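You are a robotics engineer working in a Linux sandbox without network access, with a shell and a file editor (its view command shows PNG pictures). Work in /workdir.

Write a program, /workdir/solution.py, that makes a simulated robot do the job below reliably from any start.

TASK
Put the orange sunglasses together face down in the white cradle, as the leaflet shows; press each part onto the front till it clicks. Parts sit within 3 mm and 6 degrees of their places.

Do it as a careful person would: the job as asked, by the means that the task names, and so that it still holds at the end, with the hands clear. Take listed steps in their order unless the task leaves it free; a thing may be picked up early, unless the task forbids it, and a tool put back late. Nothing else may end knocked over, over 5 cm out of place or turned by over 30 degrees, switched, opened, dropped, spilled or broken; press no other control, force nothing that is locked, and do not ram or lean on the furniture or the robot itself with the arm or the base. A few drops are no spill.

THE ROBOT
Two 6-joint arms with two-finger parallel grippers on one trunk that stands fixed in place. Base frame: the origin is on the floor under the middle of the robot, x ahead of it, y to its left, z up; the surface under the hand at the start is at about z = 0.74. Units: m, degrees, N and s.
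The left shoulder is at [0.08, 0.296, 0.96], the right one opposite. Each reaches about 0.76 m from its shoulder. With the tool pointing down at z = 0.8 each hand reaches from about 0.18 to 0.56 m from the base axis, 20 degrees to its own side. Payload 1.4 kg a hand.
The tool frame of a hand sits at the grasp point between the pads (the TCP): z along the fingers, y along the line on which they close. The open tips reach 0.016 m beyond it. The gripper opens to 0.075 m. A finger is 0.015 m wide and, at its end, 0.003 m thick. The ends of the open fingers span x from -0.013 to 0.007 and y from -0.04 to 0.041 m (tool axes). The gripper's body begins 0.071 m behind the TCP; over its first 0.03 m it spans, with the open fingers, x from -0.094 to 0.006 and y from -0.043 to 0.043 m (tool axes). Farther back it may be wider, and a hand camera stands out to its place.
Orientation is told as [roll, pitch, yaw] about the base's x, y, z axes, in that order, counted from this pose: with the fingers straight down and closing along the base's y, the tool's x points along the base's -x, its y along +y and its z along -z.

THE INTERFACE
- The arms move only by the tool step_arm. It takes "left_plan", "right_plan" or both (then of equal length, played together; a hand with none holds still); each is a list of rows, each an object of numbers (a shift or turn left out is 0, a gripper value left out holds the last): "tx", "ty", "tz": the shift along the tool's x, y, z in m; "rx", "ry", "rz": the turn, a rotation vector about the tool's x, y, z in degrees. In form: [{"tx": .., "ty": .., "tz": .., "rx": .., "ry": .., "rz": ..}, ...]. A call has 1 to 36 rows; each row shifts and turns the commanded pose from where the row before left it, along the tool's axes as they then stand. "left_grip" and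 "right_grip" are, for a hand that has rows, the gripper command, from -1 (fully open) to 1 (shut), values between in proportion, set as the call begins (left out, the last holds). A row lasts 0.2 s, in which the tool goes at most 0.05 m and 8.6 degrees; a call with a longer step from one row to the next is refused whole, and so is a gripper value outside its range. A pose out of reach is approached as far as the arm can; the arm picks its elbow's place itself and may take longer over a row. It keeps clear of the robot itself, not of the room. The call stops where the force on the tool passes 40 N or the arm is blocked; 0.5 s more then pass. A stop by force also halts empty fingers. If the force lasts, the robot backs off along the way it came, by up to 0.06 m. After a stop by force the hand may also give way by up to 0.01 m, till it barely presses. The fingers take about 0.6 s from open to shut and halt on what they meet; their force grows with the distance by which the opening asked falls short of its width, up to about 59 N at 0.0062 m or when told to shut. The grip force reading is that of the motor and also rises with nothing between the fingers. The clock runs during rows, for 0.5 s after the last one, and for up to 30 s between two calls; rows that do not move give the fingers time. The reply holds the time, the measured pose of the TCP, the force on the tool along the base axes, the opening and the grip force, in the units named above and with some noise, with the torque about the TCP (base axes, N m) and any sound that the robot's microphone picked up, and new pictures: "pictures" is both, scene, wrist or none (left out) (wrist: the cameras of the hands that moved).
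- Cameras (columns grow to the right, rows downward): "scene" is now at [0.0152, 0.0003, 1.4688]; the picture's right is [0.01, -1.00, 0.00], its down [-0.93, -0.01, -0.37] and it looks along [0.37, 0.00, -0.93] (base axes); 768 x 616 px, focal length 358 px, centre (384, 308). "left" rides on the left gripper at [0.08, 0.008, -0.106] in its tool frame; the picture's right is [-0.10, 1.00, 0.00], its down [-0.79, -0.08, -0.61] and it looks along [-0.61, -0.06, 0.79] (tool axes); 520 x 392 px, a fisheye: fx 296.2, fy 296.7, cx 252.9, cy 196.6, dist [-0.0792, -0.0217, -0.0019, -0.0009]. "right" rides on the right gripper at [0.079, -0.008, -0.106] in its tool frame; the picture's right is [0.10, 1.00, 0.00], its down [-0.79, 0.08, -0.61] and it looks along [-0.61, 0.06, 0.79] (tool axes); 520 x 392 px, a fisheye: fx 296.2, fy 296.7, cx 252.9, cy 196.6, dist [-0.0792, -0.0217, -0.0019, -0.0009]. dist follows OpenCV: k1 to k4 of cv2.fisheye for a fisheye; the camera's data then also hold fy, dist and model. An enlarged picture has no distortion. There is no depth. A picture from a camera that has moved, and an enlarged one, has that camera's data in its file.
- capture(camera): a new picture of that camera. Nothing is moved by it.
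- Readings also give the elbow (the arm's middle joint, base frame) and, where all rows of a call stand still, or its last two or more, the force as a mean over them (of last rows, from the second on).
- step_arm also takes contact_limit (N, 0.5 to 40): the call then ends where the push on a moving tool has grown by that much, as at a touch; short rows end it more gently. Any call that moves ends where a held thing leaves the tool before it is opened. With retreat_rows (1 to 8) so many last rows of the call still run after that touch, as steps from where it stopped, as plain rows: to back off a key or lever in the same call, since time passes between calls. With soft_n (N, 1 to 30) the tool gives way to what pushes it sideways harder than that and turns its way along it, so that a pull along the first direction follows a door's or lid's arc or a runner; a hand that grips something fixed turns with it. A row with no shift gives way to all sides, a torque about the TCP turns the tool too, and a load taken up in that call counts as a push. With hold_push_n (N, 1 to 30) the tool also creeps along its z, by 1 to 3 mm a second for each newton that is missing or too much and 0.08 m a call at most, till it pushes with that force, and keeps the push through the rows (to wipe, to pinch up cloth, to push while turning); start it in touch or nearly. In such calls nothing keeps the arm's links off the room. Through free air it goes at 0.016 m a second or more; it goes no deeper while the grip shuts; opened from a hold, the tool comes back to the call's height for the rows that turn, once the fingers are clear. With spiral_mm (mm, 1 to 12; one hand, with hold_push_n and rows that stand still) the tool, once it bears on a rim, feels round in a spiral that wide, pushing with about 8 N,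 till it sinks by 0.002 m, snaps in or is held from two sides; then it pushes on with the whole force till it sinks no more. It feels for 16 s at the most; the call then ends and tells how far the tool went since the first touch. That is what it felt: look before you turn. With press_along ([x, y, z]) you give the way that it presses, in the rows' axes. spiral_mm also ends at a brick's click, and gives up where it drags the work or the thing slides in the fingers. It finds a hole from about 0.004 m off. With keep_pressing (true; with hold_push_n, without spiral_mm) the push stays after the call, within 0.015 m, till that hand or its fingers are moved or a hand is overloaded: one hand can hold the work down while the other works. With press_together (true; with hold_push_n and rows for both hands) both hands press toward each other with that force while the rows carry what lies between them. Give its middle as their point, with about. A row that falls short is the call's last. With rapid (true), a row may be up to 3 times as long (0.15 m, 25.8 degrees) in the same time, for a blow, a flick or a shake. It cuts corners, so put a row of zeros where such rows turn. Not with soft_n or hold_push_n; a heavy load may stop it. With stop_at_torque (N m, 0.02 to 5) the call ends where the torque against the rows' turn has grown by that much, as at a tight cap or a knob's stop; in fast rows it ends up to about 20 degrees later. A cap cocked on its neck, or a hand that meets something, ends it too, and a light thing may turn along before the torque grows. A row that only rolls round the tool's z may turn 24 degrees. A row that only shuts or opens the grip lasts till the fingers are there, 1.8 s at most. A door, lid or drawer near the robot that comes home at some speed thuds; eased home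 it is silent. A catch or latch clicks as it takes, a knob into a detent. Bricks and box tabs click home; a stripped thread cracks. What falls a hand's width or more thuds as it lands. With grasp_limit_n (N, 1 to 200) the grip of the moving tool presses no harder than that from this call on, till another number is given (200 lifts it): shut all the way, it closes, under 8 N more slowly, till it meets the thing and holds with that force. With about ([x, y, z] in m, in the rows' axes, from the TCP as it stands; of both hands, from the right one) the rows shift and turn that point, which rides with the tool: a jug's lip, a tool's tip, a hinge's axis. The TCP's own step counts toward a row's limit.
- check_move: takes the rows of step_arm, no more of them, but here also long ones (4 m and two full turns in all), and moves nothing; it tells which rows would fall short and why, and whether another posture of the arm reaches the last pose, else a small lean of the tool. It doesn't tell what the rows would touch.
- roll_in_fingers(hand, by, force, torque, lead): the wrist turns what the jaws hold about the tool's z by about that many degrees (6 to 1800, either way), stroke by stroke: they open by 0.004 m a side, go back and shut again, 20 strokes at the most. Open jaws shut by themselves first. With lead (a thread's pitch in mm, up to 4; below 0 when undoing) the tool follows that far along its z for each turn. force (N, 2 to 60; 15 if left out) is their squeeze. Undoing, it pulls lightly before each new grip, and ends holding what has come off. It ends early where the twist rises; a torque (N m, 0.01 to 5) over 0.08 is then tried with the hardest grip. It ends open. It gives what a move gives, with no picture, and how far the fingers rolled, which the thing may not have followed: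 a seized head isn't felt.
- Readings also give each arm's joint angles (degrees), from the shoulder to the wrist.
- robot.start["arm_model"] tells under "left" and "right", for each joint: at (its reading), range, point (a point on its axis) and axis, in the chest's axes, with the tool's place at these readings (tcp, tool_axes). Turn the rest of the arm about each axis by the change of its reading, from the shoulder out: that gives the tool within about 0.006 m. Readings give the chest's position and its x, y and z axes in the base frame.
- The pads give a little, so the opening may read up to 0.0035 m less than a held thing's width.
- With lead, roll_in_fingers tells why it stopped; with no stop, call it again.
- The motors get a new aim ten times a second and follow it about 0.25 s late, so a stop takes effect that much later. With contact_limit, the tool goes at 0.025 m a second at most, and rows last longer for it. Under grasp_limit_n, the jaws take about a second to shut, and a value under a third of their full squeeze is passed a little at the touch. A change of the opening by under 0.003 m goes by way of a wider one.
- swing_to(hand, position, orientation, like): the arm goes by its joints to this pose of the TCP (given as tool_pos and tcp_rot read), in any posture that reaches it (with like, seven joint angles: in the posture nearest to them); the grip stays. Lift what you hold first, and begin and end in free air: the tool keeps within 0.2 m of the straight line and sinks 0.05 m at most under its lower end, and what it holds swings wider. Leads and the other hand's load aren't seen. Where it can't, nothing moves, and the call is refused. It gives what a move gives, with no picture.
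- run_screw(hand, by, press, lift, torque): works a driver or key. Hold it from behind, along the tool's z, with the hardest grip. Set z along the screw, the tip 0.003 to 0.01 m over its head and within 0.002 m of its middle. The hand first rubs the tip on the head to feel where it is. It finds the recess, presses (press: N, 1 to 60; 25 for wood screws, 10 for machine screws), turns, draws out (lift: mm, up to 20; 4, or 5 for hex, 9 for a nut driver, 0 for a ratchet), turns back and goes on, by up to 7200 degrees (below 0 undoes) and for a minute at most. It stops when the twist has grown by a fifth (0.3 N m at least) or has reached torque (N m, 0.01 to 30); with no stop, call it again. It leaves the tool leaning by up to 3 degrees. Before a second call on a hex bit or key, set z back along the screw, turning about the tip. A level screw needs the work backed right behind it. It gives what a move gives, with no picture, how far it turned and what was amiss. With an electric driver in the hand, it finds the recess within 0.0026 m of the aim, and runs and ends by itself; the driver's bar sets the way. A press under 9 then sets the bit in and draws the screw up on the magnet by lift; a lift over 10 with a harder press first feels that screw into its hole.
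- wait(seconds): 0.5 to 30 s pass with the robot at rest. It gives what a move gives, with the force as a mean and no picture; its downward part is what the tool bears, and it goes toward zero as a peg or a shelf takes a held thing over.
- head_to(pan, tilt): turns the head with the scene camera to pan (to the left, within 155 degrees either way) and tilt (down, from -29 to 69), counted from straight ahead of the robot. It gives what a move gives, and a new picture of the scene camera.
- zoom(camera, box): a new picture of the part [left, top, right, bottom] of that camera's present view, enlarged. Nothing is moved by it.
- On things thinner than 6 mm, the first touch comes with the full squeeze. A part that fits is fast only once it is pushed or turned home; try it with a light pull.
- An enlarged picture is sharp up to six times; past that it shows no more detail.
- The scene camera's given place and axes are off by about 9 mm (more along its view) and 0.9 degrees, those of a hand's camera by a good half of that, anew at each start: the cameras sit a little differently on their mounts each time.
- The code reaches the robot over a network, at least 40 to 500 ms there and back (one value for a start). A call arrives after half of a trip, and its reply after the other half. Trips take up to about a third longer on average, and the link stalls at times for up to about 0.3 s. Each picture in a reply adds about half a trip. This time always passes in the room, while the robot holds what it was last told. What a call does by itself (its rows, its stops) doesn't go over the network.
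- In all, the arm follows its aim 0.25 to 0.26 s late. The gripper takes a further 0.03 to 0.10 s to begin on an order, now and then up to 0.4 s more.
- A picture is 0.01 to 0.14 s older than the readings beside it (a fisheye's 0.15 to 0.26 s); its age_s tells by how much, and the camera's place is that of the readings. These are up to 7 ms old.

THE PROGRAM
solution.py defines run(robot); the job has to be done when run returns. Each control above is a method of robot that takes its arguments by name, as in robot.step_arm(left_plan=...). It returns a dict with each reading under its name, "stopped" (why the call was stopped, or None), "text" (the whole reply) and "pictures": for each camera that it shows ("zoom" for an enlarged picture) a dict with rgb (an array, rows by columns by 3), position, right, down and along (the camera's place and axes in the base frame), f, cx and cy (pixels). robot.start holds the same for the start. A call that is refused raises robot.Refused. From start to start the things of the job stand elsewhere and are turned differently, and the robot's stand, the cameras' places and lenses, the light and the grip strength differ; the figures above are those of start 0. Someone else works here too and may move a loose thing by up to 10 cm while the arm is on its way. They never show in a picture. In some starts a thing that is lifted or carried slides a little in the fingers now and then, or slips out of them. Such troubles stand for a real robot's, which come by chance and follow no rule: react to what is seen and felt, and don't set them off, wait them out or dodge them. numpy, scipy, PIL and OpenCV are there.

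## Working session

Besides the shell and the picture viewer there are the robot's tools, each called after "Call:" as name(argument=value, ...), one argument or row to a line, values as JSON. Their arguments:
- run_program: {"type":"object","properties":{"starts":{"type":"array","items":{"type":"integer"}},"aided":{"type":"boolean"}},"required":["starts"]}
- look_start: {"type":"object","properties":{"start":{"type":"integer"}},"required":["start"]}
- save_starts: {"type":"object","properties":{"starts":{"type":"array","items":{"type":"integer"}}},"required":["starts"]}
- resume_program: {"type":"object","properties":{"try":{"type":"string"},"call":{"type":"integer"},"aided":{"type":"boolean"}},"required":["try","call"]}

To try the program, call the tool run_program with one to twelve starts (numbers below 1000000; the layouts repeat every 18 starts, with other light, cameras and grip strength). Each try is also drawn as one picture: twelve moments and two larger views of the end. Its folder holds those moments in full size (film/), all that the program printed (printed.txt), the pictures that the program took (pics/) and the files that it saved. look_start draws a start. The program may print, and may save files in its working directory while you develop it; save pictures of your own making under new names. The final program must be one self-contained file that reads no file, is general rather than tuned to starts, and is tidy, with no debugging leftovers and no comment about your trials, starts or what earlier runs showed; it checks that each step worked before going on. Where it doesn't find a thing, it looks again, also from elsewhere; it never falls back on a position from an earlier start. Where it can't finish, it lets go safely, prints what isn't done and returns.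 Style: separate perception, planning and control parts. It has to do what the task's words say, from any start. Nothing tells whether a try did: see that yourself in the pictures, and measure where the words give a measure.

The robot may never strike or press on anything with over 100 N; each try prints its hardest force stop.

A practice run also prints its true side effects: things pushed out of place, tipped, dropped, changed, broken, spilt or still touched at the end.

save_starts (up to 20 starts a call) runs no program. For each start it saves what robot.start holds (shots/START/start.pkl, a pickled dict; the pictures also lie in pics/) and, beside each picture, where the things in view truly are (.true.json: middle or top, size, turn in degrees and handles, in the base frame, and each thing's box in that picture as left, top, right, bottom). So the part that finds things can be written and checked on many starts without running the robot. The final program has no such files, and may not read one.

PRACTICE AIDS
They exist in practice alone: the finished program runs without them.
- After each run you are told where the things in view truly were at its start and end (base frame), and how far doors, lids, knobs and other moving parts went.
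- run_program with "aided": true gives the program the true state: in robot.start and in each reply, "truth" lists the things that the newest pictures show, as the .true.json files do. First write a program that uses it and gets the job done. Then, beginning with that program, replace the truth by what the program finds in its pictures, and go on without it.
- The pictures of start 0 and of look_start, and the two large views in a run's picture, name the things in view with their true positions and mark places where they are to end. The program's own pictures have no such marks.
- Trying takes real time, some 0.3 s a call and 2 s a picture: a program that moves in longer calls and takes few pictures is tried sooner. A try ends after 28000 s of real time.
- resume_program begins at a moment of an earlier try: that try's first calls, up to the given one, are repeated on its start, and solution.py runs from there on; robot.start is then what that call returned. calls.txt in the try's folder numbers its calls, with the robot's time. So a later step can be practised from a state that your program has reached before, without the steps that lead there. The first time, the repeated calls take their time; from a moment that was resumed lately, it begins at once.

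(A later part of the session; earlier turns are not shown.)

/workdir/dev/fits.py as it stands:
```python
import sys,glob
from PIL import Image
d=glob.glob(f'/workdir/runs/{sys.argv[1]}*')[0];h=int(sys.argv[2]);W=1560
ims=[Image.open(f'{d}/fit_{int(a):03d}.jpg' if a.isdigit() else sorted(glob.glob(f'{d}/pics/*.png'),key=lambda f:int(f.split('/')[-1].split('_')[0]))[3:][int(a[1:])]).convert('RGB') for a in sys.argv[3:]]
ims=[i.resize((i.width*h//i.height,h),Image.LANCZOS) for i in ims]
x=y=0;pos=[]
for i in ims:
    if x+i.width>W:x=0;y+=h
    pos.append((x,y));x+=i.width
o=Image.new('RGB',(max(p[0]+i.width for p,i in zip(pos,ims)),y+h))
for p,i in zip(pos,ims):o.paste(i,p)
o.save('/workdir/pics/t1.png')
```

```bash
cd /workdir && cat src/30_scene.py src/40_chain.py
```

```text
# ======================================================================================
# Perception: finding the things with the scene camera
# ======================================================================================

WORK_AREA = np.array([[0.08, -0.62], [0.85, 0.58]])
HEAD_POSES = [(0, 57), (22, 55), (-22, 55), (0, 45), (0, 67)]  # pan and tilt
CELL = 0.004


def without_big_blobs(mask):
    """What is left of a mask once its broad patches are cut out; it parts small things from big neighbours."""
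    filled = np.zeros(mask.shape, np.uint8)
    outlines = cv2.findContours(np.uint8(mask), cv2.RETR_EXTERNAL, cv2.CHAIN_APPROX_SIMPLE)[0]
    cv2.drawContours(filled, outlines, -1, 1, -1)
    broad = widened(1 - widened(1 - filled, 7), 8)
    return mask & (broad == 0)


def colour_masks(view):
    """Masks of each tone, from strict to lenient."""
    red, green, blue = cv2.split(cv2.GaussianBlur(view.rgb, (0, 0), 0.6) / np.float32(GREY))
    light = (red + green + blue) / 3
    around = cv2.medianBlur(np.clip(light * 100, 1, 255).astype(np.uint8), 61) / 100
    warmth = (red - blue) / (red + blue + 0.1)
    verdure = (green - red) / (green + red + 0.1)
    smooth = cv2.GaussianBlur(light, (0, 0), 1.2)
    flat = np.hypot(*np.gradient(smooth)) < 0.02 * around
    plain = np.maximum(np.abs(cv2.blur(warmth, (5, 5))), np.abs(cv2.blur(verdure, (5, 5)))) < 0.06
    white = [(light > level * around) & (warmth < 0.15) for level in (1.2, 1.12, 1.06)]
    return {"bare": flat & plain & (np.abs(smooth - around) < 0.12 * around) & (around > 0.55),
            "orange": [warmth > level for level in (0.5, 0.35, 0.2, 0.1)],
            "green": [verdure > level for level in (0.25, 0.12)],
            "black": [(light < level * around) & (verdure < 0.12) & (warmth < 0.2) for level in (0.45, 0.65)],
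            "white": white,
            "cream": [without_big_blobs(mask) for mask in white],
            "paper": [(light > 0.9) & (warmth < 0.15) & (cv2.GaussianBlur(warmth, (0, 0), 1.5) > level)
                      for level in (0.025, 0.015, 0.035)]}


def hulls(mask, least_area):
    outlines = cv2.findContours(mask.astype(np.uint8), cv2.RETR_EXTERNAL, cv2.CHAIN_APPROX_SIMPLE)[0]
    found = [cv2.convexHull(outline) for outline in outlines]
    return sorted((hull for hull in found if cv2.contourArea(hull) >= least_area), key=cv2.contourArea)[::-1]


def extent(points):
    """The middle, the length and width, and the heading of the least rectangle round points."""
    middle, size, heading = cv2.minAreaRect(np.float32(points[:, :2] / MM))
    return np.array(middle) * MM, np.sort(size)[::-1] * MM, heading + 90 * (size[1] > size[0])


def in_work_area(point):
    return bool(np.all((point[:2] > WORK_AREA[0]) & (point[:2] < WORK_AREA[1])))


def find_leaflet(view, masks):
    """The pose of the leaflet's foot, with y pointing behind it, and its outline in the picture."""
    for mask in masks["paper"]:
        for hull in hulls(cv2.morphologyEx(mask.astype(np.uint8), cv2.MORPH_OPEN, np.ones((5, 5))), 4000):
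            corners = view.on_plane(cv2.approxPolyDP(hull, 0.03 * cv2.arcLength(hull, True), True), TABLE_Z)
            near = corners[np.argsort(corners[:, 0])[:2]]
            left, right = near[np.argsort(-near[:, 1])]
            if abs(np.linalg.norm(right - left) - LEAFLET_WIDTH) < 0.04 and in_work_area((left + right) / 2):
                heading = np.degrees(np.arctan2(*(right - left)[1::-1]))
                return shift(*(left + right) / 2) @ turn("z", heading), hull
    return None, None


def leaflet_points(foot):
    across, up = np.meshgrid(np.linspace(-0.5, 0.5, 22), np.linspace(0, 1, 15))
    points = np.stack([across * LEAFLET_WIDTH, up * LEAFLET_DEPTH / 2, up * LEAFLET_HEIGHT], -1)
    return apply(foot, points.reshape(-1, 3))


def size_seen(view, kind, place, height):
    """The length and width of a thing's outline when that is cast on a level plane."""
    pixels = view.project(apply(inverse(view.camera) @ place, kind.shape.points[::4]))
    return extent(view.on_plane(cv2.convexHull(np.float32(pixels)), height))[1]


def bare_share(masks, hull, margin=22):
    """How much bare table there is round an outline."""
    left, top, width, height = cv2.boundingRect(hull)
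    return masks["bare"][max(0, top - margin):top + height + margin, max(0, left - margin):left + width + margin].mean()


def candidates(view, masks, kind, height):
    """Level poses at which a blob has about this kind's colour and size, the likeliest first."""
    middle_z = height + kind.shape.middle[2]
    rated = []
    for mask in masks[kind.shape.tone]:
        for hull in hulls(mask, 8):
            middle, size, heading = extent(view.on_plane(hull, middle_z))
            place = shift(*middle, middle_z) @ turn("z", heading) @ shift(*-kind.shape.middle)
            if in_work_area(middle):
                misfit = min(np.abs(np.log((size + 0.012) / (size_seen(view, kind, option, middle_z) + 0.01))) @ [1.5, 1]
                             for option in (place, place @ turned_about_middle(kind.shape, 90)))
                if misfit < 0.9:
                    rated.append((misfit + 2 * max(0.0, 0.4 - bare_share(masks, hull)), place))
    return [place for _, place in sorted(rated, key=lambda item: item[0])]


def has_colour(view, shape, place):
    """Whether a shape's silhouette is as orange or as black as it should be, which wood and shadows are not."""
    inside = shape.draw(view, place)
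    if shape.tone == "orange":
        return np.median(view.tone("orange")[inside > 0]) > 0.27
    ring = widened(inside, view.focal / 70) > widened(inside, view.focal / 300)
    return shape.tone != "black" or np.median(view.rgb[inside > 0]) < 0.65 * np.median(view.rgb[ring])


def room_in(bare):
    """For each cell of a chart, how far the nearest one is that isn't bare."""
    return CELL * cv2.distanceTransform(np.pad(bare, 1), cv2.DIST_L2, 5)[1:-1, 1:-1]


def middle_of(kind, place):
    return apply(place, kind.shape.middle)


class Scene:
    """What the head's camera sees of the table."""

    def __init__(self, robot):
        self.robot = robot
        self.view = self.balance = self.masks = self.leaflet = self.leaflet_outline = None

    def look(self, pan, tilt):
        picture = self.robot.head_to(pan=pan, tilt=tilt)["pictures"]["scene"]
        self.balance = View(picture).balance()
        self.view = View(picture, self.balance)
        self.masks = colour_masks(self.view)
        leaflet, self.leaflet_outline = find_leaflet(self.view, self.masks)
        self.leaflet = self.leaflet if leaflet is None else leaflet

    def printed(self, point):
        """Whether what seems to be at a point is a picture on the leaflet."""
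        if self.leaflet_outline is None:
            return False
        pixel = self.view.project(apply(inverse(self.view.camera), point))
        _, behind, above = apply(inverse(self.leaflet), point)
        return (cv2.pointPolygonTest(self.leaflet_outline, tuple(map(float, pixel)), False) > 0
                and behind > above * LEAFLET_DEPTH / 2 / LEAFLET_HEIGHT - 0.01)

    def shows(self, kind, place):
        """Whether the picture has a kind's colour where such a thing is thought to be."""
        pixels = self.view.project(apply(inverse(self.view.camera) @ place, kind.shape.points))
        return self.view.lookup(widened(np.uint8(self.masks[kind.shape.tone][-1]), 3), pixels).mean() > 0.8

    def chart(self, height):
        """A grid of points at a height, and for each whether bare table is seen in its direction."""
        grid = np.stack(np.meshgrid(np.arange(0.1, 0.75, CELL), np.arange(-0.5, 0.5, CELL), height), -1)[:, :, 0]
        pixels = self.view.project(apply(inverse(self.view.camera), grid.reshape(-1, 3)))
        bare = self.view.lookup(self.masks["bare"], pixels) & self.view.contains(pixels, 4)
        return grid, np.uint8(bare).reshape(grid.shape[:2])

    def behind(self, kind, place, points, margin):
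        """For each point, whether it is seen within so many pixels of a part."""
        to_camera = inverse(self.view.camera)
        itself = widened(kind.shape.draw(self.view, to_camera @ place), margin)
        return self.view.lookup(itself, self.view.project(apply(to_camera, points))) > 0

    def free_spots(self, radius, count=10):
        """Points on the table, well spread, with nothing but bare table within a radius."""
        grid, bare = self.chart(TABLE_Z)
        spots = []
        for point in sorted(grid[room_in(bare) > radius], key=lambda point: np.hypot(point[0] - 0.36, 0.5 * point[1])):
            if len(spots) < count and all(np.linalg.norm(point - spot) > 0.06 for spot in spots):
                spots.append(point)
        return spots

    def clutter(self, kind, place):
        """Points on the tops of the low things that stand round a part."""
        grid, bare = self.chart(CRADLE.rests[0])
        points = grid[widened(bare, 2) == 0]
        points = points[np.linalg.norm(points - place[:3, 3], axis=1) < 0.16]
        return points[~self.behind(kind, place, points, 9)]

    def room_round(self, kind, place, moves):
        """How far the bare table would reach round a part after each of these moves."""
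        grid, bare = self.chart(TABLE_Z)
        room = room_in(bare | self.behind(kind, place, grid.reshape(-1, 3), 6).reshape(bare.shape))
        cells = np.round((middle_of(kind, place) + moves - grid[0, 0]) / CELL).astype(int)
        return room[np.clip(cells[..., 1], 0, room.shape[0] - 1), np.clip(cells[..., 0], 0, room.shape[1] - 1)]

    def enlarge(self, points, margin):
        box = self.view.box_around(apply(inverse(self.view.camera), points), margin, 104)
        return View(self.robot.zoom(camera="scene", box=box)["pictures"]["zoom"], self.balance)

    def at_height(self, kind, place, height):
        """Where a thing that was seen at a pose would be if it rested at another height."""
        sight = middle_of(kind, place) - self.view.camera[:3, 3]
        return shift(*sight * (height - place[2, 3]) / sight[2]) @ place

    def in_line(self, point, others):
        """Whether any of the others is seen in nearly the same direction as a point."""
        camera = self.view.camera[:3, 3]
        return any(np.linalg.norm(np.cross(unit(point - camera), other - camera)) < 0.02 for other in others)

    def confirm(self, kind, guess):
        """The pose of a thing near a guess, by an enlarged picture, or None."""
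        view = self.enlarge(apply(guess, kind.shape.points), 0.03)
        fit = acquire_part(kind, [(kind.shape, view, None)], inverse(view.camera) @ guess, 0.025,
                           np.arange(0, kind.period, 7.5), (0.03, 0.03, 0.02, 0.015, 0.015, 0.3))
        if fit.support < 0.6 or not has_colour(view, kind.shape, fit.place):
            return None
        seen = view.camera @ fit.place
        if is_tilted(seen):
            height = np.mean(kind.rests) + 0.006 * (kind is BAR)
        else:
            height = min(kind.rests, key=lambda rest: abs(rest - seen[2, 3]) + 0.008 * (rest != kind.rests[0]))
            seen = levelled(seen)
        middle = view.on_plane(view.project(middle_of(kind, fit.place)), height + kind.shape.middle[2])[0]
        return pose(seen[:3, :3], middle) @ shift(*-kind.shape.middle)

    def find(self, kind, count=1, ignore=lambda point: False, spare_tries=4):
        """The poses of up to so many things of a kind."""
        found, tried = [], []
        for guess in candidates(self.view, self.masks, kind, kind.rests[0]):
            middle = middle_of(kind, guess)
            if len(found) == count or len(tried) >= count + spare_tries:
                break
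            if self.printed(middle) or ignore(middle) or self.in_line(middle, tried):
                continue
            tried.append(middle)
            place = self.confirm(kind, guess)
            if place is not None:
                middle = middle_of(kind, place)
                if not ignore(middle) and not self.in_line(middle, [middle_of(kind, other) for other in found]):
                    found.append(place)
        return found


class Overview(Scene):
    """What the camera of a raised hand sees of the table."""

    def __init__(self, eye, leaflet):
        super().__init__(eye.robot)
        self.eye, self.leaflet = eye, leaflet
        self.view = self.placed(eye.capture())
        self.masks = colour_masks(self.view)
        if leaflet is not None:
            pixels = self.view.project(apply(inverse(eye.camera), leaflet_points(leaflet)))
            self.leaflet_outline = cv2.convexHull(np.float32(pixels))

    def placed(self, view):
        view.camera = self.eye.camera
        return view

    def enlarge(self, points, margin):
        return self.placed(self.eye.enlarge(points, margin))

# ======================================================================================
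# Planning: the arm's kinematics
# ======================================================================================

JOINTS = [0, 1, 3, 4, 5, 6]  # the third of the seven readings is a dummy
JOINT_MARGIN, LEAST_ELBOW_BEND, EASY_ELBOW_BEND = 3.0, 22.0, 58.0
FARTHEST = 0.76
FIRST_DOUBT = np.diag(np.r_[np.radians([1, 1, 1.5, 3, 3, 3]), 0.015, 0.015] ** 2)


class Chain:
    """Forward and inverse kinematics of one arm, for many postures at a time.

    Its errors are what the hand camera has shown so far: an offset of each joint (radians)
    and a level shift between the arm and the scene camera (metres).
    """

    def __init__(self, start, side):
        model = start["arm_model"][side]
        chest = pose(np.array(start["chest axes"]).T, start["chest position"])
        self.zero = np.array(model["at"])[JOINTS]
        self.limits = np.array(model["range"])[JOINTS].T + [[JOINT_MARGIN], [-JOINT_MARGIN]]
        self.limits[0, 2] = LEAST_ELBOW_BEND
        self.points = apply(chest, np.array(model["point"])[JOINTS])
        self.axes = unit(np.array(model["axis"])[JOINTS] @ chest[:3, :3].T)
        tool = chest @ pose(np.array(model["tool_axes"]).T, model["tcp"])
        self.tool = pose(Rotation.from_matrix(tool[:3, :3]).as_matrix(), tool[:3, 3])
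        self.errors = np.zeros(8)
        self.doubt = FIRST_DOUBT

    def forward(self, angles, as_read=False):
        """Tool poses, and their twists per radian of each joint, for rows of joint angles."""
        angles = np.atleast_2d(angles)
        errors = self.errors * (not as_read)
        link = np.tile(shift(*errors[6:]), (len(angles), 1, 1))
        axes, points = [], []
        for axis, point, change in zip(self.axes, self.points, (np.radians(angles - self.zero) + errors[:6]).T):
            axes.append(link[:, :3, :3] @ axis)
            points.append(link[:, :3, :3] @ point + link[:, :3, 3])
            joint = np.tile(np.eye(4), (len(angles), 1, 1))
            joint[:, :3, :3] = Rotation.from_rotvec(change[:, None] * axis).as_matrix()
            joint[:, :3, 3] = point - joint[:, :3, :3] @ point
            link = link @ joint
        tools = link @ self.tool
        axes, points = np.stack(axes, 1), np.stack(points, 1)
        jacobians = np.concatenate([np.cross(axes, tools[:, None, :3, 3] - points), axes], 2)
        return tools, jacobians.transpose(0, 2, 1)

    def solve(self, goals):
        """Joint angles for tool poses, and whether each pose is reached."""
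        goals = np.reshape(goals, (-1, 4, 4))
        outward = goals[:, :2, 3] - self.points[0, :2]
        bearing = np.degrees(np.arctan2(outward[:, 1], outward[:, 0]))
        heading = np.degrees(np.arctan2(-goals[:, 0, 1], goals[:, 1, 1]))
        angles = np.tile([0.0, 35, 95, 45, 90, 0], (len(goals), 1))
        angles[:, [0, 5]] = np.c_[bearing, wrap(bearing - heading)] * self.axes[0, 2]
        angles, reached = np.clip(angles, *self.limits), np.zeros(len(goals), bool)
        active = np.flatnonzero(np.linalg.norm(outward, axis=1) < FARTHEST)
        for _ in range(30):
            if len(active) == 0:
                break
            tools, jacobians = self.forward(angles[active])
            turns = Rotation.from_matrix(goals[active, :3, :3] @ tools[:, :3, :3].transpose(0, 2, 1)).as_rotvec()
            errors = np.c_[goals[active, :3, 3] - tools[:, :3, 3], turns]
            transposed = jacobians.transpose(0, 2, 1)
            steps = np.linalg.solve(transposed @ jacobians + 2e-5 * np.eye(6), transposed @ errors[..., None])
            steps = np.degrees(steps[..., 0])
            steps *= np.minimum(1, 20 / (np.abs(steps).max(1, keepdims=True) + 1e-9))
            angles[active] = np.clip(angles[active] + steps, *self.limits)
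            reached[active] = np.abs(errors).max(1) < 3e-4
            active = active[~reached[active]]
        return angles, reached

    def correction(self, angles):
        """What turns the tool's pose as read into its true pose, near this posture."""
        return self.forward(angles)[0][0] @ inverse(self.forward(angles, as_read=True)[0][0])

    def reconsider(self):
        """Lets the next sighting count for more than the earlier ones."""
        self.doubt = self.doubt + FIRST_DOUBT / 4

    def learn(self, angles, seen, known, spread):
        """Updates the errors from a thing seen at one pose that is known, within spread, at another."""
        (tool,), (jacobian,) = self.forward(angles)
        jacobian[:3] += np.cross(jacobian[3:].T, seen[:3, 3] - tool[:3, 3]).T
        slopes = np.c_[jacobian, np.eye(6)[:, :2]]
        miss = np.r_[known[:3, 3] - seen[:3, 3], rotation_vector(known @ inverse(seen))]
        expected = slopes @ self.doubt @ slopes.T + spread
        expected += np.diag(np.maximum(miss ** 2 / 4 - np.diag(expected), 0) * 20)  # disbelieves outliers
        gain = self.doubt @ slopes.T @ np.linalg.inv(expected)
        self.errors = self.errors + gain @ miss
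        self.doubt = self.doubt - gain @ slopes @ self.doubt + np.diag([0.003] * 6 + [0.001] * 2) ** 2
```

```bash
cd /workdir && cat src/45_plan.py src/50_hand.py
```

```text
# ======================================================================================
# Planning: grips and routes
# ======================================================================================

DOWN = pose([[0, -1, 0], [-1, 0, 0], [0, 0, -1]])  # the tool over a part, its camera toward the part's -y
FINGER_CORNER = np.array([0.007, 0.0, 0.016])  # the lowest corner of a leaning fingertip
CAMERA = np.array([0.08, 0.0, -0.106])  # roughly, in the tool's frame
CLUTTER_Z = TABLE_Z + 0.04  # all but the temples and the leaflet lie under this height
LIFT, HIGH_LIFT = 0.028, 0.11
FULL_OPENING = 0.0752
ELBOW_ROOM = 0.046  # round the middle of a lens on the table, for the fingers
STOP_COST = 18.0  # of setting a part down to grip it anew, in degrees of strain


class Step:
    """A part to put in (lengths given in millimetres).

    It has a seat on the front, a depth by which it goes in, a height at which it hangs free of
    all, and a move from its seat (as seen from the hand) after which it would stand on something
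    firm, with the leeway that it has there.
    """

    def __init__(self, kind, seat, depth, hover, beside=None, leeway=1.5):
        self.kind, self.seat, self.beside = kind, shift(*np.array(seat) * MM), beside
        self.depth, self.hover, self.leeway = depth * MM, hover * MM, leeway * MM
        self.name = {1: "right ", 0: "", -1: "left "}[np.sign(seat[0])] + kind.name


STEPS = [Step(FRONT, (0, 0, 0), WALL_Z, 7, turn("z", 5)),
         *[Step(LENS, (side * LENS_X, 0, LEDGE_Z), FACE_Z - LEDGE_Z, 14) for side in SIDES],
         Step(PAD, (0, 11.5, FACE_Z), PEG, 11, shift(0.004)),
         Step(BAR, (0, 26, FACE_Z), PEG, 16, shift(0, 0.007)),
         *[Step(TEMPLE, (-side * 66.8, 15.2, SOCKET_Z), TANG, 14, shift(-side * 0.005, -0.034, (WALL_Z - SOCKET_Z) * MM), 3)
           for side in SIDES]]


class Grip:
    """A way to hold a part: the tool's pose in the part's frame, and the openings (given in millimetres).

    The fingers lean away from the hand's camera, and may roll to one side. Not every grip leaves
    room to put the part in its seat; the others serve to fetch it.
    """

    def __init__(self, heading, lean, forward, height, width=0, clearance=0, roll=0, fits_seat=True, reach=45, slant=0):
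        self.heading, self.lean, self.slant = heading, lean, slant + max(lean, -2 * lean) + 2 * abs(roll)
        self.fits_seat, self.reach = fits_seat and not roll and lean >= 0, reach * MM
        height += abs(roll) / 8 + max(0, -lean) / 5
        self.width, self.opening = width * MM, (width + 2 * clearance) * MM
        self.tool = (turn("z", heading) @ shift(0, forward * MM, height * MM) @ DOWN
                     @ turn("x", roll) @ turn("y", -lean) @ shift(*-FINGER_CORNER))
        self.standoff = self.tool @ shift(z=-self.reach)

    def is_like(self, other):
        return (self.heading, self.width) == (other.heading, other.width)


def grips_of(kind, lean):
    """The grips on a kind of part at one lean."""
    sin, cos = np.sin(np.radians(lean)), np.cos(np.radians(lean))
    rolls = (0,) if lean % 10 else (0, 12, -12)
    if kind is FRONT and 0 <= lean <= 25:  # by the bridge, through the rims
        return [Grip(heading, lean, 0.15 * lean - 7, 0.7, 21.5, 6) for heading in (0, 180)]
    if kind is LENS and lean <= 25:  # by its long edges, or by its ends
        return ([Grip(heading, lean, 0.1 * lean - 7.5, 1.2, 40.7, 6) for heading in (90, -90)]
                + [Grip(heading, lean, 0.1 * lean - 7.5, 1.2, 51.7, 6, fits_seat=False) for heading in (0, 180)])
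    if kind is PAD and lean <= 40:  # by its body, short of the legs, or by the ends of these
        return ([Grip(0, lean, 9 * sin / cos - 4, 4.3, 12.9, 7, roll) for roll in rolls]
                + [Grip(180, lean, min(0.36 * lean - 13.5, -7), 4.3, 12.9, 8, roll) for roll in rolls]
                + [Grip(heading, lean, 7 * sin / cos + forward, 3.5, 21.6, 6, 0, False, slant=12)
                   for heading, forward in ((0, -25.5), (180, 11.5)) if lean >= 0])
    if kind is BAR and lean <= 40:  # beside its middle, where the nose pad leaves room, or by an end
        return ([Grip(heading, lean, 9 + 9.5 * sin / cos, 3.5, 9, 7) for heading in (90, -90)]
                + [Grip(heading, lean, -26, 3.5, 9, 7, roll, False) for heading in (90, -90) for roll in rolls]
                + [Grip(heading, lean, 28, 3.5, 9, 7, 0, False) for heading in (90, -90) if lean <= 10])
    if kind is TEMPLE and lean >= 10:  # as low as its hook allows
        return [Grip(0, lean, 8 * sin - 7 * cos, 74 - 7 * sin - 8 * cos, 5, 13, reach=85)]
    return []


class Load:
    """A part in the fingers: its pose in the tool's frame, how it was taken, and the opening that holds it."""

    def __init__(self, kind, place, grip, width):
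        self.kind, self.place, self.grip, self.width = kind, place, grip, width
        self.gauged = False  # whether a touch has shown how far it reaches out of the fingers
        self.slid = 0.0  # how far a temple has seemed to slide up since it was gripped or gauged

    def squared(self):
        """The pose with the part's flat sides laid against the pads."""
        if self.kind in (FRONT, LENS):
            return self.place
        ideal, pinch = inverse(self.grip.tool), self.grip.tool @ shift(*FINGER_CORNER)
        off = to_twist(shift(*-FINGER_CORNER) @ self.place @ pinch) * [1, 0, 1, 0, 1, 0]
        return shift(*FINGER_CORNER) @ from_twist(off) @ shift(*-FINGER_CORNER) @ ideal

    def slack(self, slide, swivel):
        """How the part may move, along and about its own axes: flat sides keep lying against the pads."""
        if self.kind in (FRONT, LENS):
            return np.r_[slide, swivel, swivel, 0.05]
        if self.kind is TEMPLE:  # a swivel looks like a slide, and is told from it by touch
            return np.array([0.001, 0.0002, 0.002, 0.002, 0.015, 0.005])
        across = np.abs(self.grip.tool[:3, 1]) > 0.7
        return np.r_[np.where(across, 0.001, slide), np.where(across, swivel, [0.015, 0.015, 0.03])]

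    def raise_foot(self, rise, camera):
        """Corrects the pose along a camera's ray, so that the part rises.

        As far as that takes back a seeming slide, the part has swivelled between the pads instead.
        """
        ray = unit(self.place[:3, 3] - camera[:3, 3])
        ray /= ray @ self.place[:3, 2]
        swivel = np.median([0, rise, -self.slid]) * (ray @ self.place[:3, 1]) / self.grip.tool[2, 3]
        self.place, self.slid = shift(*ray * rise) @ self.place @ turn("x", np.degrees(swivel)), 0.0

    def box(self):
        points = apply(self.place, self.kind.whole.points)
        return np.array([points.min(0), points.max(0)])


def hand_boxes(opening):
    """Boxes round the fingertips, the fingers, the body, the wrist and the camera (tool frame)."""
    half = opening / 2
    return [np.array(box) for box in (
        [[-0.015, -half - 0.005, 0.005], [0.008, half + 0.005, 0.016]],
        [[-0.035, -half - 0.010, -0.015], [0.008, half + 0.010, 0.005]],
        [[-0.054, -half - 0.018, -0.035], [0.008, half + 0.018, -0.015]],
        [[-0.075, -half - 0.027, -0.065], [0.008, half + 0.027, -0.035]],
        [[-0.096, -0.046, -0.280], [0.012, 0.046, -0.065]],
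        [[0.012, -0.025, -0.135], [0.105, 0.025, -0.088]])]


def corners_at(tools, boxes):
    """For each pose of the tool, where the corners of its boxes are."""
    corners = np.array([[x, y, z] for box in boxes for x in box[:, 0] for y in box[:, 1] for z in box[:, 2]])
    return corners @ tools[:, :3, :3].transpose(0, 2, 1) + tools[:, None, :3, 3]


def gap_to(obstacles, tools, boxes):
    """For each pose of the tool, the least distance from its boxes to the obstacles' points."""
    gaps = np.ones(len(tools))
    if len(obstacles):
        local = ((obstacles[None] - tools[:, None, :3, 3]) @ tools[:, :3, :3]).astype(np.float32)
        for low, high in np.float32(boxes):
            outside = np.maximum(np.maximum(low - local, local - high), 0)
            gaps = np.minimum(gaps, np.sqrt(np.einsum("tpc,tpc->tp", outside, outside).min(1)))
    return gaps


def gap_to_body(chain, angles, boxes):
    """For each posture, how far the boxes keep off the plate that the arms stand on, and off the shoulders."""
    x, y, z = np.moveaxis(corners_at(chain.forward(angles, as_read=True)[0], boxes), -1, 0)
    plate = np.maximum(x - 0.168, z - 0.848)
    shoulder = np.hypot(np.maximum(x - 0.08, 0), np.abs(y) - 0.296) - 0.056 + 0.25 * np.abs(z - 0.965)
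    return np.minimum(plate, np.maximum(shoulder, z - 1.04)).min(1)


def is_blinded(tools):
    """For each pose of the tool, whether the top of that plate lies between its camera and its fingertips."""
    sight = np.linspace(CAMERA, [0.025, 0, 0.03], 12)
    x, _, z = np.moveaxis(corners_at(tools, np.stack([sight, sight], 1)), -1, 0)
    return np.any((x < 0.172) & (z < 0.882), 1)


def height_to_spare(tools, boxes):
    """How far the boxes keep over the low things, but for a cone round each end of the way."""
    paths = corners_at(tools, boxes)
    floor = np.full(paths.shape[:2], CLUTTER_Z + 0.012)
    for end in (paths[0], paths[-1]):
        away = np.linalg.norm(paths[..., :2] - end[:, :2], axis=2)
        floor = np.minimum(floor, end[:, 2] - 0.003 + 1.2 * np.maximum(away - 0.015, 0))
    return (paths[..., 2] - floor).min()


def between(postures, step):
    """Postures along straight lines through the given ones, at most step degrees apart."""
    legs = [np.linspace(a, b, int(np.abs(b - a).max() / step) + 2)[1:] for a, b in zip(postures, postures[1:])]
    return np.vstack([postures[0], *legs])


def plan_route(chain, start, goal, boxes, obstacles):
    """The lowest way from one posture to another that keeps clear of everything, or None."""
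    def detour(part, shoulder, elbow):
        return np.clip(start + part * (goal - start) + [0, -shoulder, elbow, shoulder - elbow, 0, 0], *chain.limits)

    routes = [[start, goal]] + [[start, detour(ease, shoulder, elbow), detour(1 - ease, shoulder, elbow), goal]
                                for shoulder, elbow in DETOURS for ease in (0.15, 0.0)]
    ends = gap_to(obstacles, chain.forward([start, goal])[0], boxes)
    for wanted in (0.03, 0.012):
        for route in routes:
            postures = between(route, 2.0)
            tools = chain.forward(postures)[0]
            from_ends = np.linalg.norm(tools[:, None, :3, 3] - tools[[0, -1], :3, 3], axis=2)
            needed = np.minimum(wanted, (0.7 * ends + 0.3 * from_ends).min(1))
            if (height_to_spare(tools, boxes) >= 0 and np.all(gap_to(obstacles, tools, boxes) >= needed)
                    and np.all((gap_to_body(chain, postures, boxes) > 0) | (from_ends.min(1) < 0.02))):
                return route
    return None


DETOURS = sorted(((shoulder, elbow) for shoulder in (2, 5, 8, 12, 18, 26, 36, 48) for elbow in (-12, 0, 10, 22, 36, 52)),
                 key=lambda item: item[0] + 0.3 * abs(item[1] - 0.5 * item[0]))


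def strain_of(chain, tools, opening, obstacles):
    """How awkward each pose of the tool is for the arm, in degrees; infinite where it won't do.

    A nearly straight elbow counts as awkward, as the arm then stops less exactly.
    """
    flat = tools.reshape(-1, 4, 4)
    angles, reached = chain.solve(flat)
    spare = np.minimum(angles - chain.limits[0], chain.limits[1] - angles).min(1)
    strain = np.maximum(0, 8 - spare) + 0.7 * np.maximum(0, EASY_ELBOW_BEND - angles[:, 2]) + 100 * is_blinded(flat)
    boxes = hand_boxes(opening)
    if reached.any():
        body = gap_to_body(chain, angles[reached], boxes)
        strain[reached] += 8 * np.maximum(0, 15 - body / MM)
        reached[reached] = (gap_to(obstacles, flat[reached], boxes) > 0.01) & (body > 0)
    return np.where(reached, strain, np.inf).reshape(tools.shape[:-2])


def crowding(clutter, tools, openings):
    """For each pose of the tool, how deep the low things reach into the wedge of its fingers or its line of sight."""
    local = (clutter - tools[..., None, :3, 3]) @ tools[..., :3, :3]
    x, y, z = np.moveaxis(local, -1, 0)
    back = FINGER_CORNER[2] - z
    depths = [back, 0.007 - x, 0.73 * (x + 0.004 + 0.94 * back), openings[:, None] / 2 + 0.003 + 0.27 * back - np.abs(y)]
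    off_sight = np.linalg.norm(np.cross(local - [0, 0, 0.01], unit(CAMERA - [0, 0, 0.01])), axis=-1)
    return np.max(np.maximum(np.min(depths, 0) + 0.003, (0.005 - off_sight) / 2), -1, initial=0)


class Transfer:
    """A hand and a grip that take a part from its source to its seat, or to a stop on the way."""

    def __init__(self, hand, grip, source, stop, cost):
        self.hand, self.grip, self.source, self.stop, self.cost = hand, grip, source, stop, cost


def easiest_transfer(hands, kind, source, seat, stops, obstacles, clutter, failed):
    """The first of the easiest series of up to three transfers, or None. What has failed there is shunned."""
    grips = [grip for lean in range(-15, 60, 5) for grip in grips_of(kind, lean)]
    flips = [turn("z", flip) for flip in range(0, 360, kind.period)]
    places = np.array([[place @ flip for flip in flips] for place in (source, seat, *stops)])
    tools = places[:, :, None] @ np.array([grip.tool for grip in grips])
    tools = np.stack([tools, raised(tools, LIFT), tools @ shift(z=-grips[0].reach)])
    strains = np.array([strain_of(hand.chain, tools, grips[0].opening, obstacles).max(0) for hand in hands])
    strains += [0.5 * grip.slant for grip in grips]  # by hand, place, flip and grip
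    crowded = crowding(clutter, tools[0, 0], np.array([grip.opening for grip in grips]))
    strains[:, 0] += np.minimum(crowded / MM * 8, 100)
    failed = [tried for tried in failed if np.linalg.norm((tried.source - source)[:3, 3]) < 0.015]
    strains[:, 0] += [[[60 * sum(tried.hand is hand and tried.grip.is_like(grip) for tried in failed)
                        for grip in grips]] for hand in hands]
    strains[:, 1] = np.where([grip.fits_seat for grip in grips], 2.5 * strains[:, 1], np.inf)
    costs = 0.4 * (strains.min(2)[:, :, None] + strains[:, None, :, 0])  # by hand, from, to and grip
    legs = costs.min((0, 3))
    onward = legs[:, 1] + STOP_COST
    onward = np.minimum(onward, (legs + onward).min(1) + STOP_COST)
    onward[:2] = np.inf, 0
    totals = costs[:, 0] + onward[:, None]
    hand, stop, grip = np.unravel_index(np.argmin(totals), totals.shape)
    if not np.isfinite(totals.min()):
        return None
    return Transfer(hands[hand], grips[grip], places[0, np.argmin(strains[hand, 0, :, grip])],
                    None if stop == 1 else places[stop, 0], totals.min())


def plan_transfer(hands, kind, source, seat, spots, obstacles, clutter, failed):
    """The way to take a part to its seat: directly if that is easy, else by a free spot of the table."""
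    direct = easiest_transfer(hands, kind, source, seat, [], obstacles, clutter, failed)
    if direct and direct.cost < STOP_COST + 5 or kind is TEMPLE:
        return direct
    stops = [shift(*spot) @ turn("z", yaw) @ shift(*-kind.shape.middle[:2])
             for spot in spots for yaw in range(0, kind.period, 30)]
    return easiest_transfer(hands, kind, source, seat, stops, obstacles, clutter, failed)


def plan_viewpoint(chain, point, obstacles, headings=(0, 25, -25, 50, -50, 90, -90)):
    """A pose of the tool from which its camera sees a point past the open fingertips, or None."""
    outward = point[:2] - chain.points[0, :2]
    bearing = np.degrees(np.arctan2(outward[1], outward[0]))
    tools = np.array([shift(*point) @ turn("z", bearing - 90 + heading) @ DOWN @ turn("y", -lean) @ shift(-0.01, 0, -back)
                      for lean in range(0, 45, 10) for back in (0.085, 0.135, 0.185) for heading in headings])
    usable = strain_of(chain, tools, FULL_OPENING + 0.03, obstacles) < 100
    return tools[np.argmax(usable)] if usable.any() else None


def plan_touch(hands, front, opening, obstacles):
    """The hand and the pose of its tool that most easily set a fingertip on each lens, or None."""
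    grips = [Grip(0, lean, -5, LEDGE_Z + 4) for lean in range(0, 45, 5)]
    tools = np.array([front @ grip.tool for grip in grips])
    strains = np.array([strain_of(hand.chain, np.stack([tools, raised(tools, HIGH_LIFT)]), opening, obstacles).max(0)
                        for hand in hands]) + [0.5 * grip.slant for grip in grips]
    hand, grip = np.unravel_index(np.argmin(strains), strains.shape)
    return (hands[hand], tools[grip]) if np.isfinite(strains.min()) else None


def plan_drag(scene, chain, seen, place, grip, obstacles):
    """The move that best draws a lens from among other things onto open table, or None if it needs or has none.

    The head has seen it at one pose, and the hand has found it at another.
    """
    if not is_tilted(place) and scene.room_round(LENS, seen, np.zeros(3)) > ELBOW_ROOM:
        return None
    headings, lengths = np.radians(np.arange(0, 360, 15)), np.arange(0.02, 0.13, 0.01)
    ways = np.c_[np.cos(headings), np.sin(headings), 0 * headings]
    moves = ways[:, None] * lengths[:, None]
    rooms = scene.room_round(LENS, seen, moves)
    flat = raised(levelled(place), TABLE_Z)
    tools = np.array([shift(*move) @ flat @ grip.tool for move in moves.reshape(-1, 3)])
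    strains = strain_of(chain, np.stack([tools, raised(tools, LIFT)]), grip.opening, obstacles).max(0)
    costs = (np.cumsum(np.maximum(0, 0.03 - rooms), 1) + 3 * np.maximum(0, ELBOW_ROOM + 0.01 - rooms) + 0.15 * lengths
             - 0.08 * (ways @ place[:3, 2])[:, None] + 0.0005 * strains.reshape(rooms.shape))
    return moves.reshape(-1, 3)[np.argmin(costs)] if np.isfinite(costs.min()) else None

# ======================================================================================
# Control: one arm with its gripper
# ======================================================================================

STILL = {"tz": 0.0}
SWING = np.array([1.4, 0, 0, 0, 1.4, 1.4])  # takes up the play and friction of the joints that a lift leaves alone
TOUCH_LAG, TOUCH_FORCE = 0.002, 6.0  # a tool that trails its aim so far, or bears so much, rests on something


class Trouble(Exception):
    """A step did not work out; the job looks again and retries."""


class Unseen(Trouble):
    """The cradle was not made out in a picture."""


class Link:
    """Passes calls on to the robot, and counts the parts that it hears click in and pop out."""

    def __init__(self, robot):
        self.robot, self.start, self.clicks, self.pops = robot, robot.start, 0, 0

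    @property
    def fastened(self):
        return self.clicks - self.pops

    def __getattr__(self, name):
        def call(**arguments):
            try:
                reply = getattr(self.robot, name)(**arguments)
            except self.robot.Refused as refusal:
                raise Trouble(f"{name} was refused: {refusal}") from refusal
            heard = " ".join(line for line in reply["text"].splitlines() if line.startswith("heard"))
            self.clicks += heard.count("snap") + heard.count("click")
            self.pops += heard.count("pop")
            if 'pop' in heard: note('POP')
            return reply

        return call


def row_between(start, end):
    step = inverse(start) @ end
    return dict(zip(("tx", "ty", "tz", "rx", "ry", "rz"),
                    map(float, np.r_[step[:3, 3], np.degrees(rotation_vector(step))])))


def rows_between(start, end, step):
    """Rows along a straight line, each at most step metres long."""
    twist = to_twist(inverse(start) @ end)
    count = int(max(np.linalg.norm(twist[:3]) / step, np.linalg.norm(twist[3:]) / (3 * step))) + 1
    places = [start @ from_twist(twist * part) for part in np.linspace(0, 1, count + 1)]
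    return [row_between(a, b) for a, b in zip(places, places[1:])]


class Hand:
    """Moves one tool. Poses are true ones, as far as the chain's errors are known."""

    def __init__(self, robot, side):
        self.robot, self.side = robot, side
        self.chain = Chain(robot.start, side)
        self.reply = robot.start
        self.eye = Eye(robot, self)
        self.load = None
        self.bound_for = None  # after a descent, where the tool would read if nothing held it back

    def reading(self, name):
        return self.reply[f"{self.side}_{name}"]

    @property
    def angles(self):
        return np.array(self.reading("joint angles"))[JOINTS]

    @property
    def opening(self):
        return self.reading("opening")

    @property
    def read_tool(self):
        rotation = Rotation.from_euler("xyz", self.reading("tcp_rot"), degrees=True).as_matrix()
        return pose(rotation @ np.diag([-1.0, 1.0, -1.0]), self.reading("tool_pos"))

    @property
    def tool(self):
        return self.chain.correction(self.angles) @ self.read_tool

    @property
    def tip_height(self):
        half = self.opening / 2 + 0.002
        return apply(self.tool, [[x, y, 0.016] for x in (-0.004, 0.007) for y in (-half, half)])[:, 2].min()

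    @property
    def origin(self):
        """The pose, as read, from which the next rows count."""
        return self.read_tool if self.bound_for is None else self.bound_for

    @property
    def lag(self):
        return self.read_tool[2, 3] - self.origin[2, 3]

    def as_read(self, goal):
        return inverse(self.chain.correction(self.chain.solve(goal)[0])) @ goal

    def play(self, rows, opening=None, **options):
        """Runs rows; it is trouble if the robot stops them or the load gets lost."""
        if opening is not None:
            options[f"{self.side}_grip"] = float(np.clip(1 - 2 * opening / FULL_OPENING, -1, 1))
        if any(row is not STILL for row in rows):
            self.bound_for = None
        for first in range(0, len(rows), 36):
            self.reply = self.robot.step_arm(**{f"{self.side}_plan": rows[first:first + 36]}, **options)
            if self.load and self.opening < max(self.load.width - 0.003, 0.4 * self.load.width):
                lost, self.load = self.load, None
                raise Trouble(f"the {lost.kind.name} slipped out of the fingers")
            if "out of reach" in self.reply["text"]:
                raise Trouble(f"the {self.side} hand fell short")
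            if self.reply["stopped"]:
                raise Trouble(f"the {self.side} hand was stopped: {self.reply['stopped']}")

    def follow(self, route, opening=None):
        """Goes through postures."""
        tools = self.chain.forward(between(route, 3.5), as_read=True)[0]
        rows = [row for a, b in zip(tools, tools[1:]) for row in rows_between(a, b, 0.045)]
        self.play(rows + [STILL] * 2, opening)

    def glide(self, goal, step=0.008):
        """Goes along a straight line."""
        self.play(rows_between(self.origin, self.as_read(goal), step) + [STILL] * 2)

    def swoop(self, aim, run_up, way=UP, step=0.004):
        """Comes in on a pose briskly and from the same side in every joint, so that friction repeats."""
        top = shift(*way * run_up) @ aim
        angles = self.chain.solve(top)[0]
        here, aside = self.chain.forward(np.vstack([angles, angles + SWING]), as_read=True)[0]
        start, top, end = self.origin, self.as_read(top), self.as_read(aim)
        aside = top @ inverse(here) @ aside
        out = shift(*way * max(0.0, way @ (top - start)[:3, 3])) @ start
        self.play(rows_between(start, out, 0.012) + rows_between(out, aside, 0.02) + [STILL]
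                  + rows_between(aside, top, 0.02) + [STILL]
                  + rows_between(top, end, step) + [STILL] * 2)
        short = (self.read_tool - end)[2, 3]
        if short > TOUCH_LAG and self.reading("ft_force")[2] > TOUCH_FORCE:
            self.bound_for = raised(self.read_tool, -short)

    def aim_for(self, goal, gain):
        """A pose that makes up for that part of the present miss of a goal."""
        return self.tool @ from_twist(gain * to_twist(inverse(self.tool) @ goal))

    def is_at(self, goal, sideways=0.0016, in_height=0.0016):
        miss = (self.tool - goal)[:3, 3]
        return np.linalg.norm(miss[:2]) < sideways and abs(miss[2]) < in_height

    def settle(self, goal):
        """Comes down on a goal till the readings agree with it."""
        for gain in (1.0, 1.0, 0.7, 0.6):
            self.swoop(self.aim_for(goal, gain), 0.014)
            if self.is_at(goal):
                break

    def push(self, motion):
        """Goes on by a small motion in the base frame. What holds the tool back is pressed the harder for it."""
        start = self.origin
        sent = self.chain.correction(self.angles) @ start
        end = self.as_read(motion @ sent) @ inverse(self.as_read(sent)) @ start
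        self.play(rows_between(start, end, 0.0025) + [STILL] * 2)
        self.bound_for = end

    def descend(self, distance):
        self.push(shift(z=-distance))

    def land(self, gap):
        """Goes down till it rests on what is thought to lie so far below; tells whether it does."""
        for distance in [gap + 0.0035] + [0.0025] * 6:
            self.descend(distance)
            note('land', round(self.lag * 1e3, 1), self.reading('ft_force'))
            if self.lag > TOUCH_LAG:
                return True
        return False

    def drag(self, move):
        """Draws the fingertips, and what they rest on, along the table."""
        count = int(np.linalg.norm(move) / 0.012) + 1
        for _ in range(count):
            self.push(shift(*move / count - UP * np.clip(0.003 - self.lag, -0.01, 0.002)))
            note('drag', round(self.lag * 1e3, 1), self.reading('ft_force'))
            if self.lag < TOUCH_LAG / 2:
                self.land(-0.001)

    def press(self, force, travel):
        """Presses down ever harder till something clicks, or the force or the travel is used up; tells which."""
        floor, clicks = self.read_tool[2, 3] - travel, self.robot.clicks
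        while (self.robot.clicks == clicks and self.reading("ft_force")[2] < force and self.lag < force / 1200
               and self.read_tool[2, 3] > floor):
            self.descend(0.004)
            note('press', round(self.lag * 1e3, 1), self.reading('ft_force'), self.robot.clicks - clicks)
        return self.robot.clicks > clicks

    def shut(self, force):
        self.play([STILL] * 8, 0.0, grasp_limit_n=force)

    def open_to(self, opening):
        self.play([STILL] * 4, opening)

    def release(self):
        """Takes the pressure off, lets go of the load and draws back."""
        if self.lag > TOUCH_LAG:
            self.glide(self.tool)
        load, self.load = self.load, None
        self.open_to(load.width + (0.02 if load.kind is TEMPLE else 0.007))
        self.glide(self.tool @ shift(z=-load.grip.reach) if load.kind is TEMPLE else raised(self.tool, LIFT))
```

```bash
cd /workdir && grep -n "locate\|TROUBLE\|sounded\|==" runs/045_start2032/log.txt | sed -n '14,70p' | cut -c1-200; echo; grep -n "locate\|TROUBLE\|sounded\|==" runs/045_start2031/log.txt | sed -n '13,24p' | cut -c1-200; echo;  grep -n -B6 -A3 "TROUBLE" runs/045_start2034/log.txt | cut -c1-200; python3 dev/fits.py 045_start2031 380 106 107 108 109 110 111 112 113
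```

```text
57:[127 f104 p59] locate 0.74 119 (402.3,118.1,762.4 yaw -92.2 tilt 0.5)
60:[132 f107 p63] == nose pad left lean 0 heading 180 cost 23 (292.8,134.4,740.0 yaw 150.0 tilt 0.0)
61:[134 f108 p64] locate 0.47 120 (462.5,130.0,740.0 yaw 60.1 tilt 0.1)
63:[137 f109 p65] locate 0.42 84 (461.3,129.4,739.9 yaw 60.2 tilt 0.1)
68:[141 f109 p65] sounded -2.0
69:[142 f110 p66] locate 0.31 64 (461.5,129.6,737.9 yaw 59.9 tilt 0.0)
70:[142 f110 p66] TROUBLE the nose pad is not where it was
73:[154 f116 p74] == nose pad left lean 0 heading 180 cost 32 (294.4,140.8,740.0 yaw 120.0 tilt 0.0)
74:[156 f117 p75] locate 0.55 118 (461.9,130.2,740.0 yaw 60.4 tilt 0.0)
76:[161 f118 p76] locate 0.55 111 (461.1,130.3,740.0 yaw 60.5 tilt 0.1)
78:[162 f118 p76] TROUBLE something keeps the fingers from the nose pad
80:[168 f119 p78] == nose pad left lean 0 heading 180 cost 47 (298.4,140.8,740.0 yaw 120.0 tilt 0.0)
81:[170 f120 p79] locate 0.54 132 (461.5,128.9,740.0 yaw 60.3 tilt 0.0)
83:[173 f121 p80] locate 0.39 83 (461.6,129.7,739.9 yaw 61.2 tilt 0.2)
87:[176 f121 p80] sounded -1.5
88:[177 f122 p81] locate 0.35 73 (461.7,129.6,738.5 yaw 59.6 tilt 0.0)
90:[179 f123 p82] locate 0.31 65 (461.9,129.8,738.5 yaw 60.1 tilt 0.1)
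91:[179 f123 p82] TROUBLE the nose pad is not where it was
93:[186 f125 p85] == nose pad left lean 0 heading 180 cost 56 (294.4,140.8,740.0 yaw 120.0 tilt 0.0)
94:[188 f126 p86] locate 0.58 123 (461.7,129.9,740.0 yaw 60.4 tilt 0.0)
96:[193 f127 p87] locate 0.55 111 (460.9,130.4,740.0 yaw 60.4 tilt 0.1)
98:[194 f127 p87] TROUBLE something keeps the fingers from the nose pad
100:[200 f128 p89] == nose pad left lean 0 heading 180 cost 71 (284.8,138.4,740.0 yaw 150.0 tilt 0.0)
101:[202 f129 p90] locate 0.56 136 (462.2,129.9,740.0 yaw 60.2 tilt 0.1)
103:[205 f130 p91] locate 0.42 92 (461.6,129.8,740.0 yaw 60.1 tilt 0.1)
108:[209 f130 p91] sounded -2.0
109:[210 f131 p92] locate 0.33 63 (461.3,129.4,737.9 yaw 59.3 tilt 0.0)
110:[210 f131 p92] TROUBLE the nose pad is not where it was
112:[216 f132 p94] == nose pad right lean 30 heading 180 cost 91 (280.8,138.4,740.0 yaw 150.0 tilt 0.0)
113:[219 f133 p95] locate 0.82 75 (461.8,127.7,740.0 yaw 59.8 tilt 0.1)
115:[224 f134 p96] locate 0.7 33 (457.7,129.5,740.0 yaw 59.7 tilt 0.0)
116:[224 f134 p96] TROUBLE the nose pad is not where it was
118:[233 f137 p100] == nose pad left lean 0 heading 180 cost 95 (302.4,140.8,740.0 yaw 120.0 tilt 0.0)
119:[235 f138 p101] locate 0.59 147 (462.5,129.8,740.0 yaw 60.1 tilt 0.0)
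121:[238 f139 p102] locate 0.37 79 (461.7,129.9,739.9 yaw 60.1 tilt 0.1)
126:[242 f139 p102] sounded -2.1
127:[243 f140 p103] locate 0.36 68 (461.4,129.3,737.9 yaw 59.9 tilt 0.0)
129:[245 f141 p104] locate 0.33 63 (461.7,128.7,737.8 yaw 61.4 tilt 0.1)
130:[245 f141 p104] TROUBLE the nose pad is not where it was
132:[252 f143 p107] == nose pad left lean 0 heading 180 cost 95 (302.4,140.8,740.0 yaw 120.0 tilt 0.0)
133:[254 f144 p108] locate 0.58 99 (461.5,130.4,740.0 yaw 60.9 tilt 0.1)
135:[259 f145 p109] locate 0.52 104 (460.1,130.9,740.0 yaw 60.4 tilt 0.0)
137:[260 f145 p109] TROUBLE something keeps the fingers from the nose pad

50:[106 f76 p51] locate 0.96 153 (336.9,227.5,760.9 yaw 66.3 tilt 0.1)
59:[131 f105 p60] locate 0.72 116 (391.5,87.8,763.8 yaw -90.5 tilt 0.1)
62:[134 f106 p62] == nose pad right lean 15 heading 0 cost 12 False
63:[136 f107 p63] locate 0.81 168 (305.7,132.4,740.0 yaw 18.6 tilt 0.1)
65:[139 f108 p64] locate 0.7 141 (305.2,132.3,739.9 yaw 19.2 tilt 0.1)
69:[142 f108 p64] sounded -0.1
70:[143 f109 p65] locate 0.06 11 (305.7,136.2,739.9 yaw 13.2 tilt 0.0)
71:[143 f109 p65] TROUBLE the nose pad is not where it was
73:[149 f110 p67] == nose pad right lean 15 heading 0 cost 12 False
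74:[151 f111 p68] locate 0.78 161 (317.0,103.9,740.0 yaw 20.6 tilt 0.2)
76:[153 f112 p69] locate 0.72 148 (317.2,104.1,739.9 yaw 19.9 tilt 0.2)
80:[156 f112 p69] sounded -0.1

82-[160 f137 p74] seen [ 1.2 -0.2  0.1  0.2  0.3 -0.2]
83-[163 f138 p75] load 1.0 0.3 0.0122 [-0.2 -0.1 -0.1 -0.1 -0.  -0.6] [-0.2 -2.1  0.6 -0.4 -0.1 -0.6]
84-[167 f138 p75] land 1.5 [0.8, -0.1, 7.7]
85-[168 f138 p75] land 3.5 [-2.6, -3.4, 8.5]
86-[171 f138 p75] == nose pad left lean 10 heading 0 cost 7 False
87-[174 f139 p76] locate 0.03 4 (318.7,-21.1,740.0 yaw 121.2 tilt 0.0)
88:[174 f139 p76] TROUBLE the nose pad is not where it was
89-[180 f140 p78] found ['(303.6,-47.3,740.0 yaw 114.9 tilt 0.0)']
90-[180 f140 p78] == nose pad left lean 10 heading 0 cost 7 False
91-[182 f141 p79] locate 0.77 170 (304.0,-50.7,740.0 yaw 114.8 tilt 0.1)
```

```bash
cd /workdir && python3 dev/fits.py 045_start2032 390 108 109 110 117 118 121 122 134
```

```text
(no output)
```

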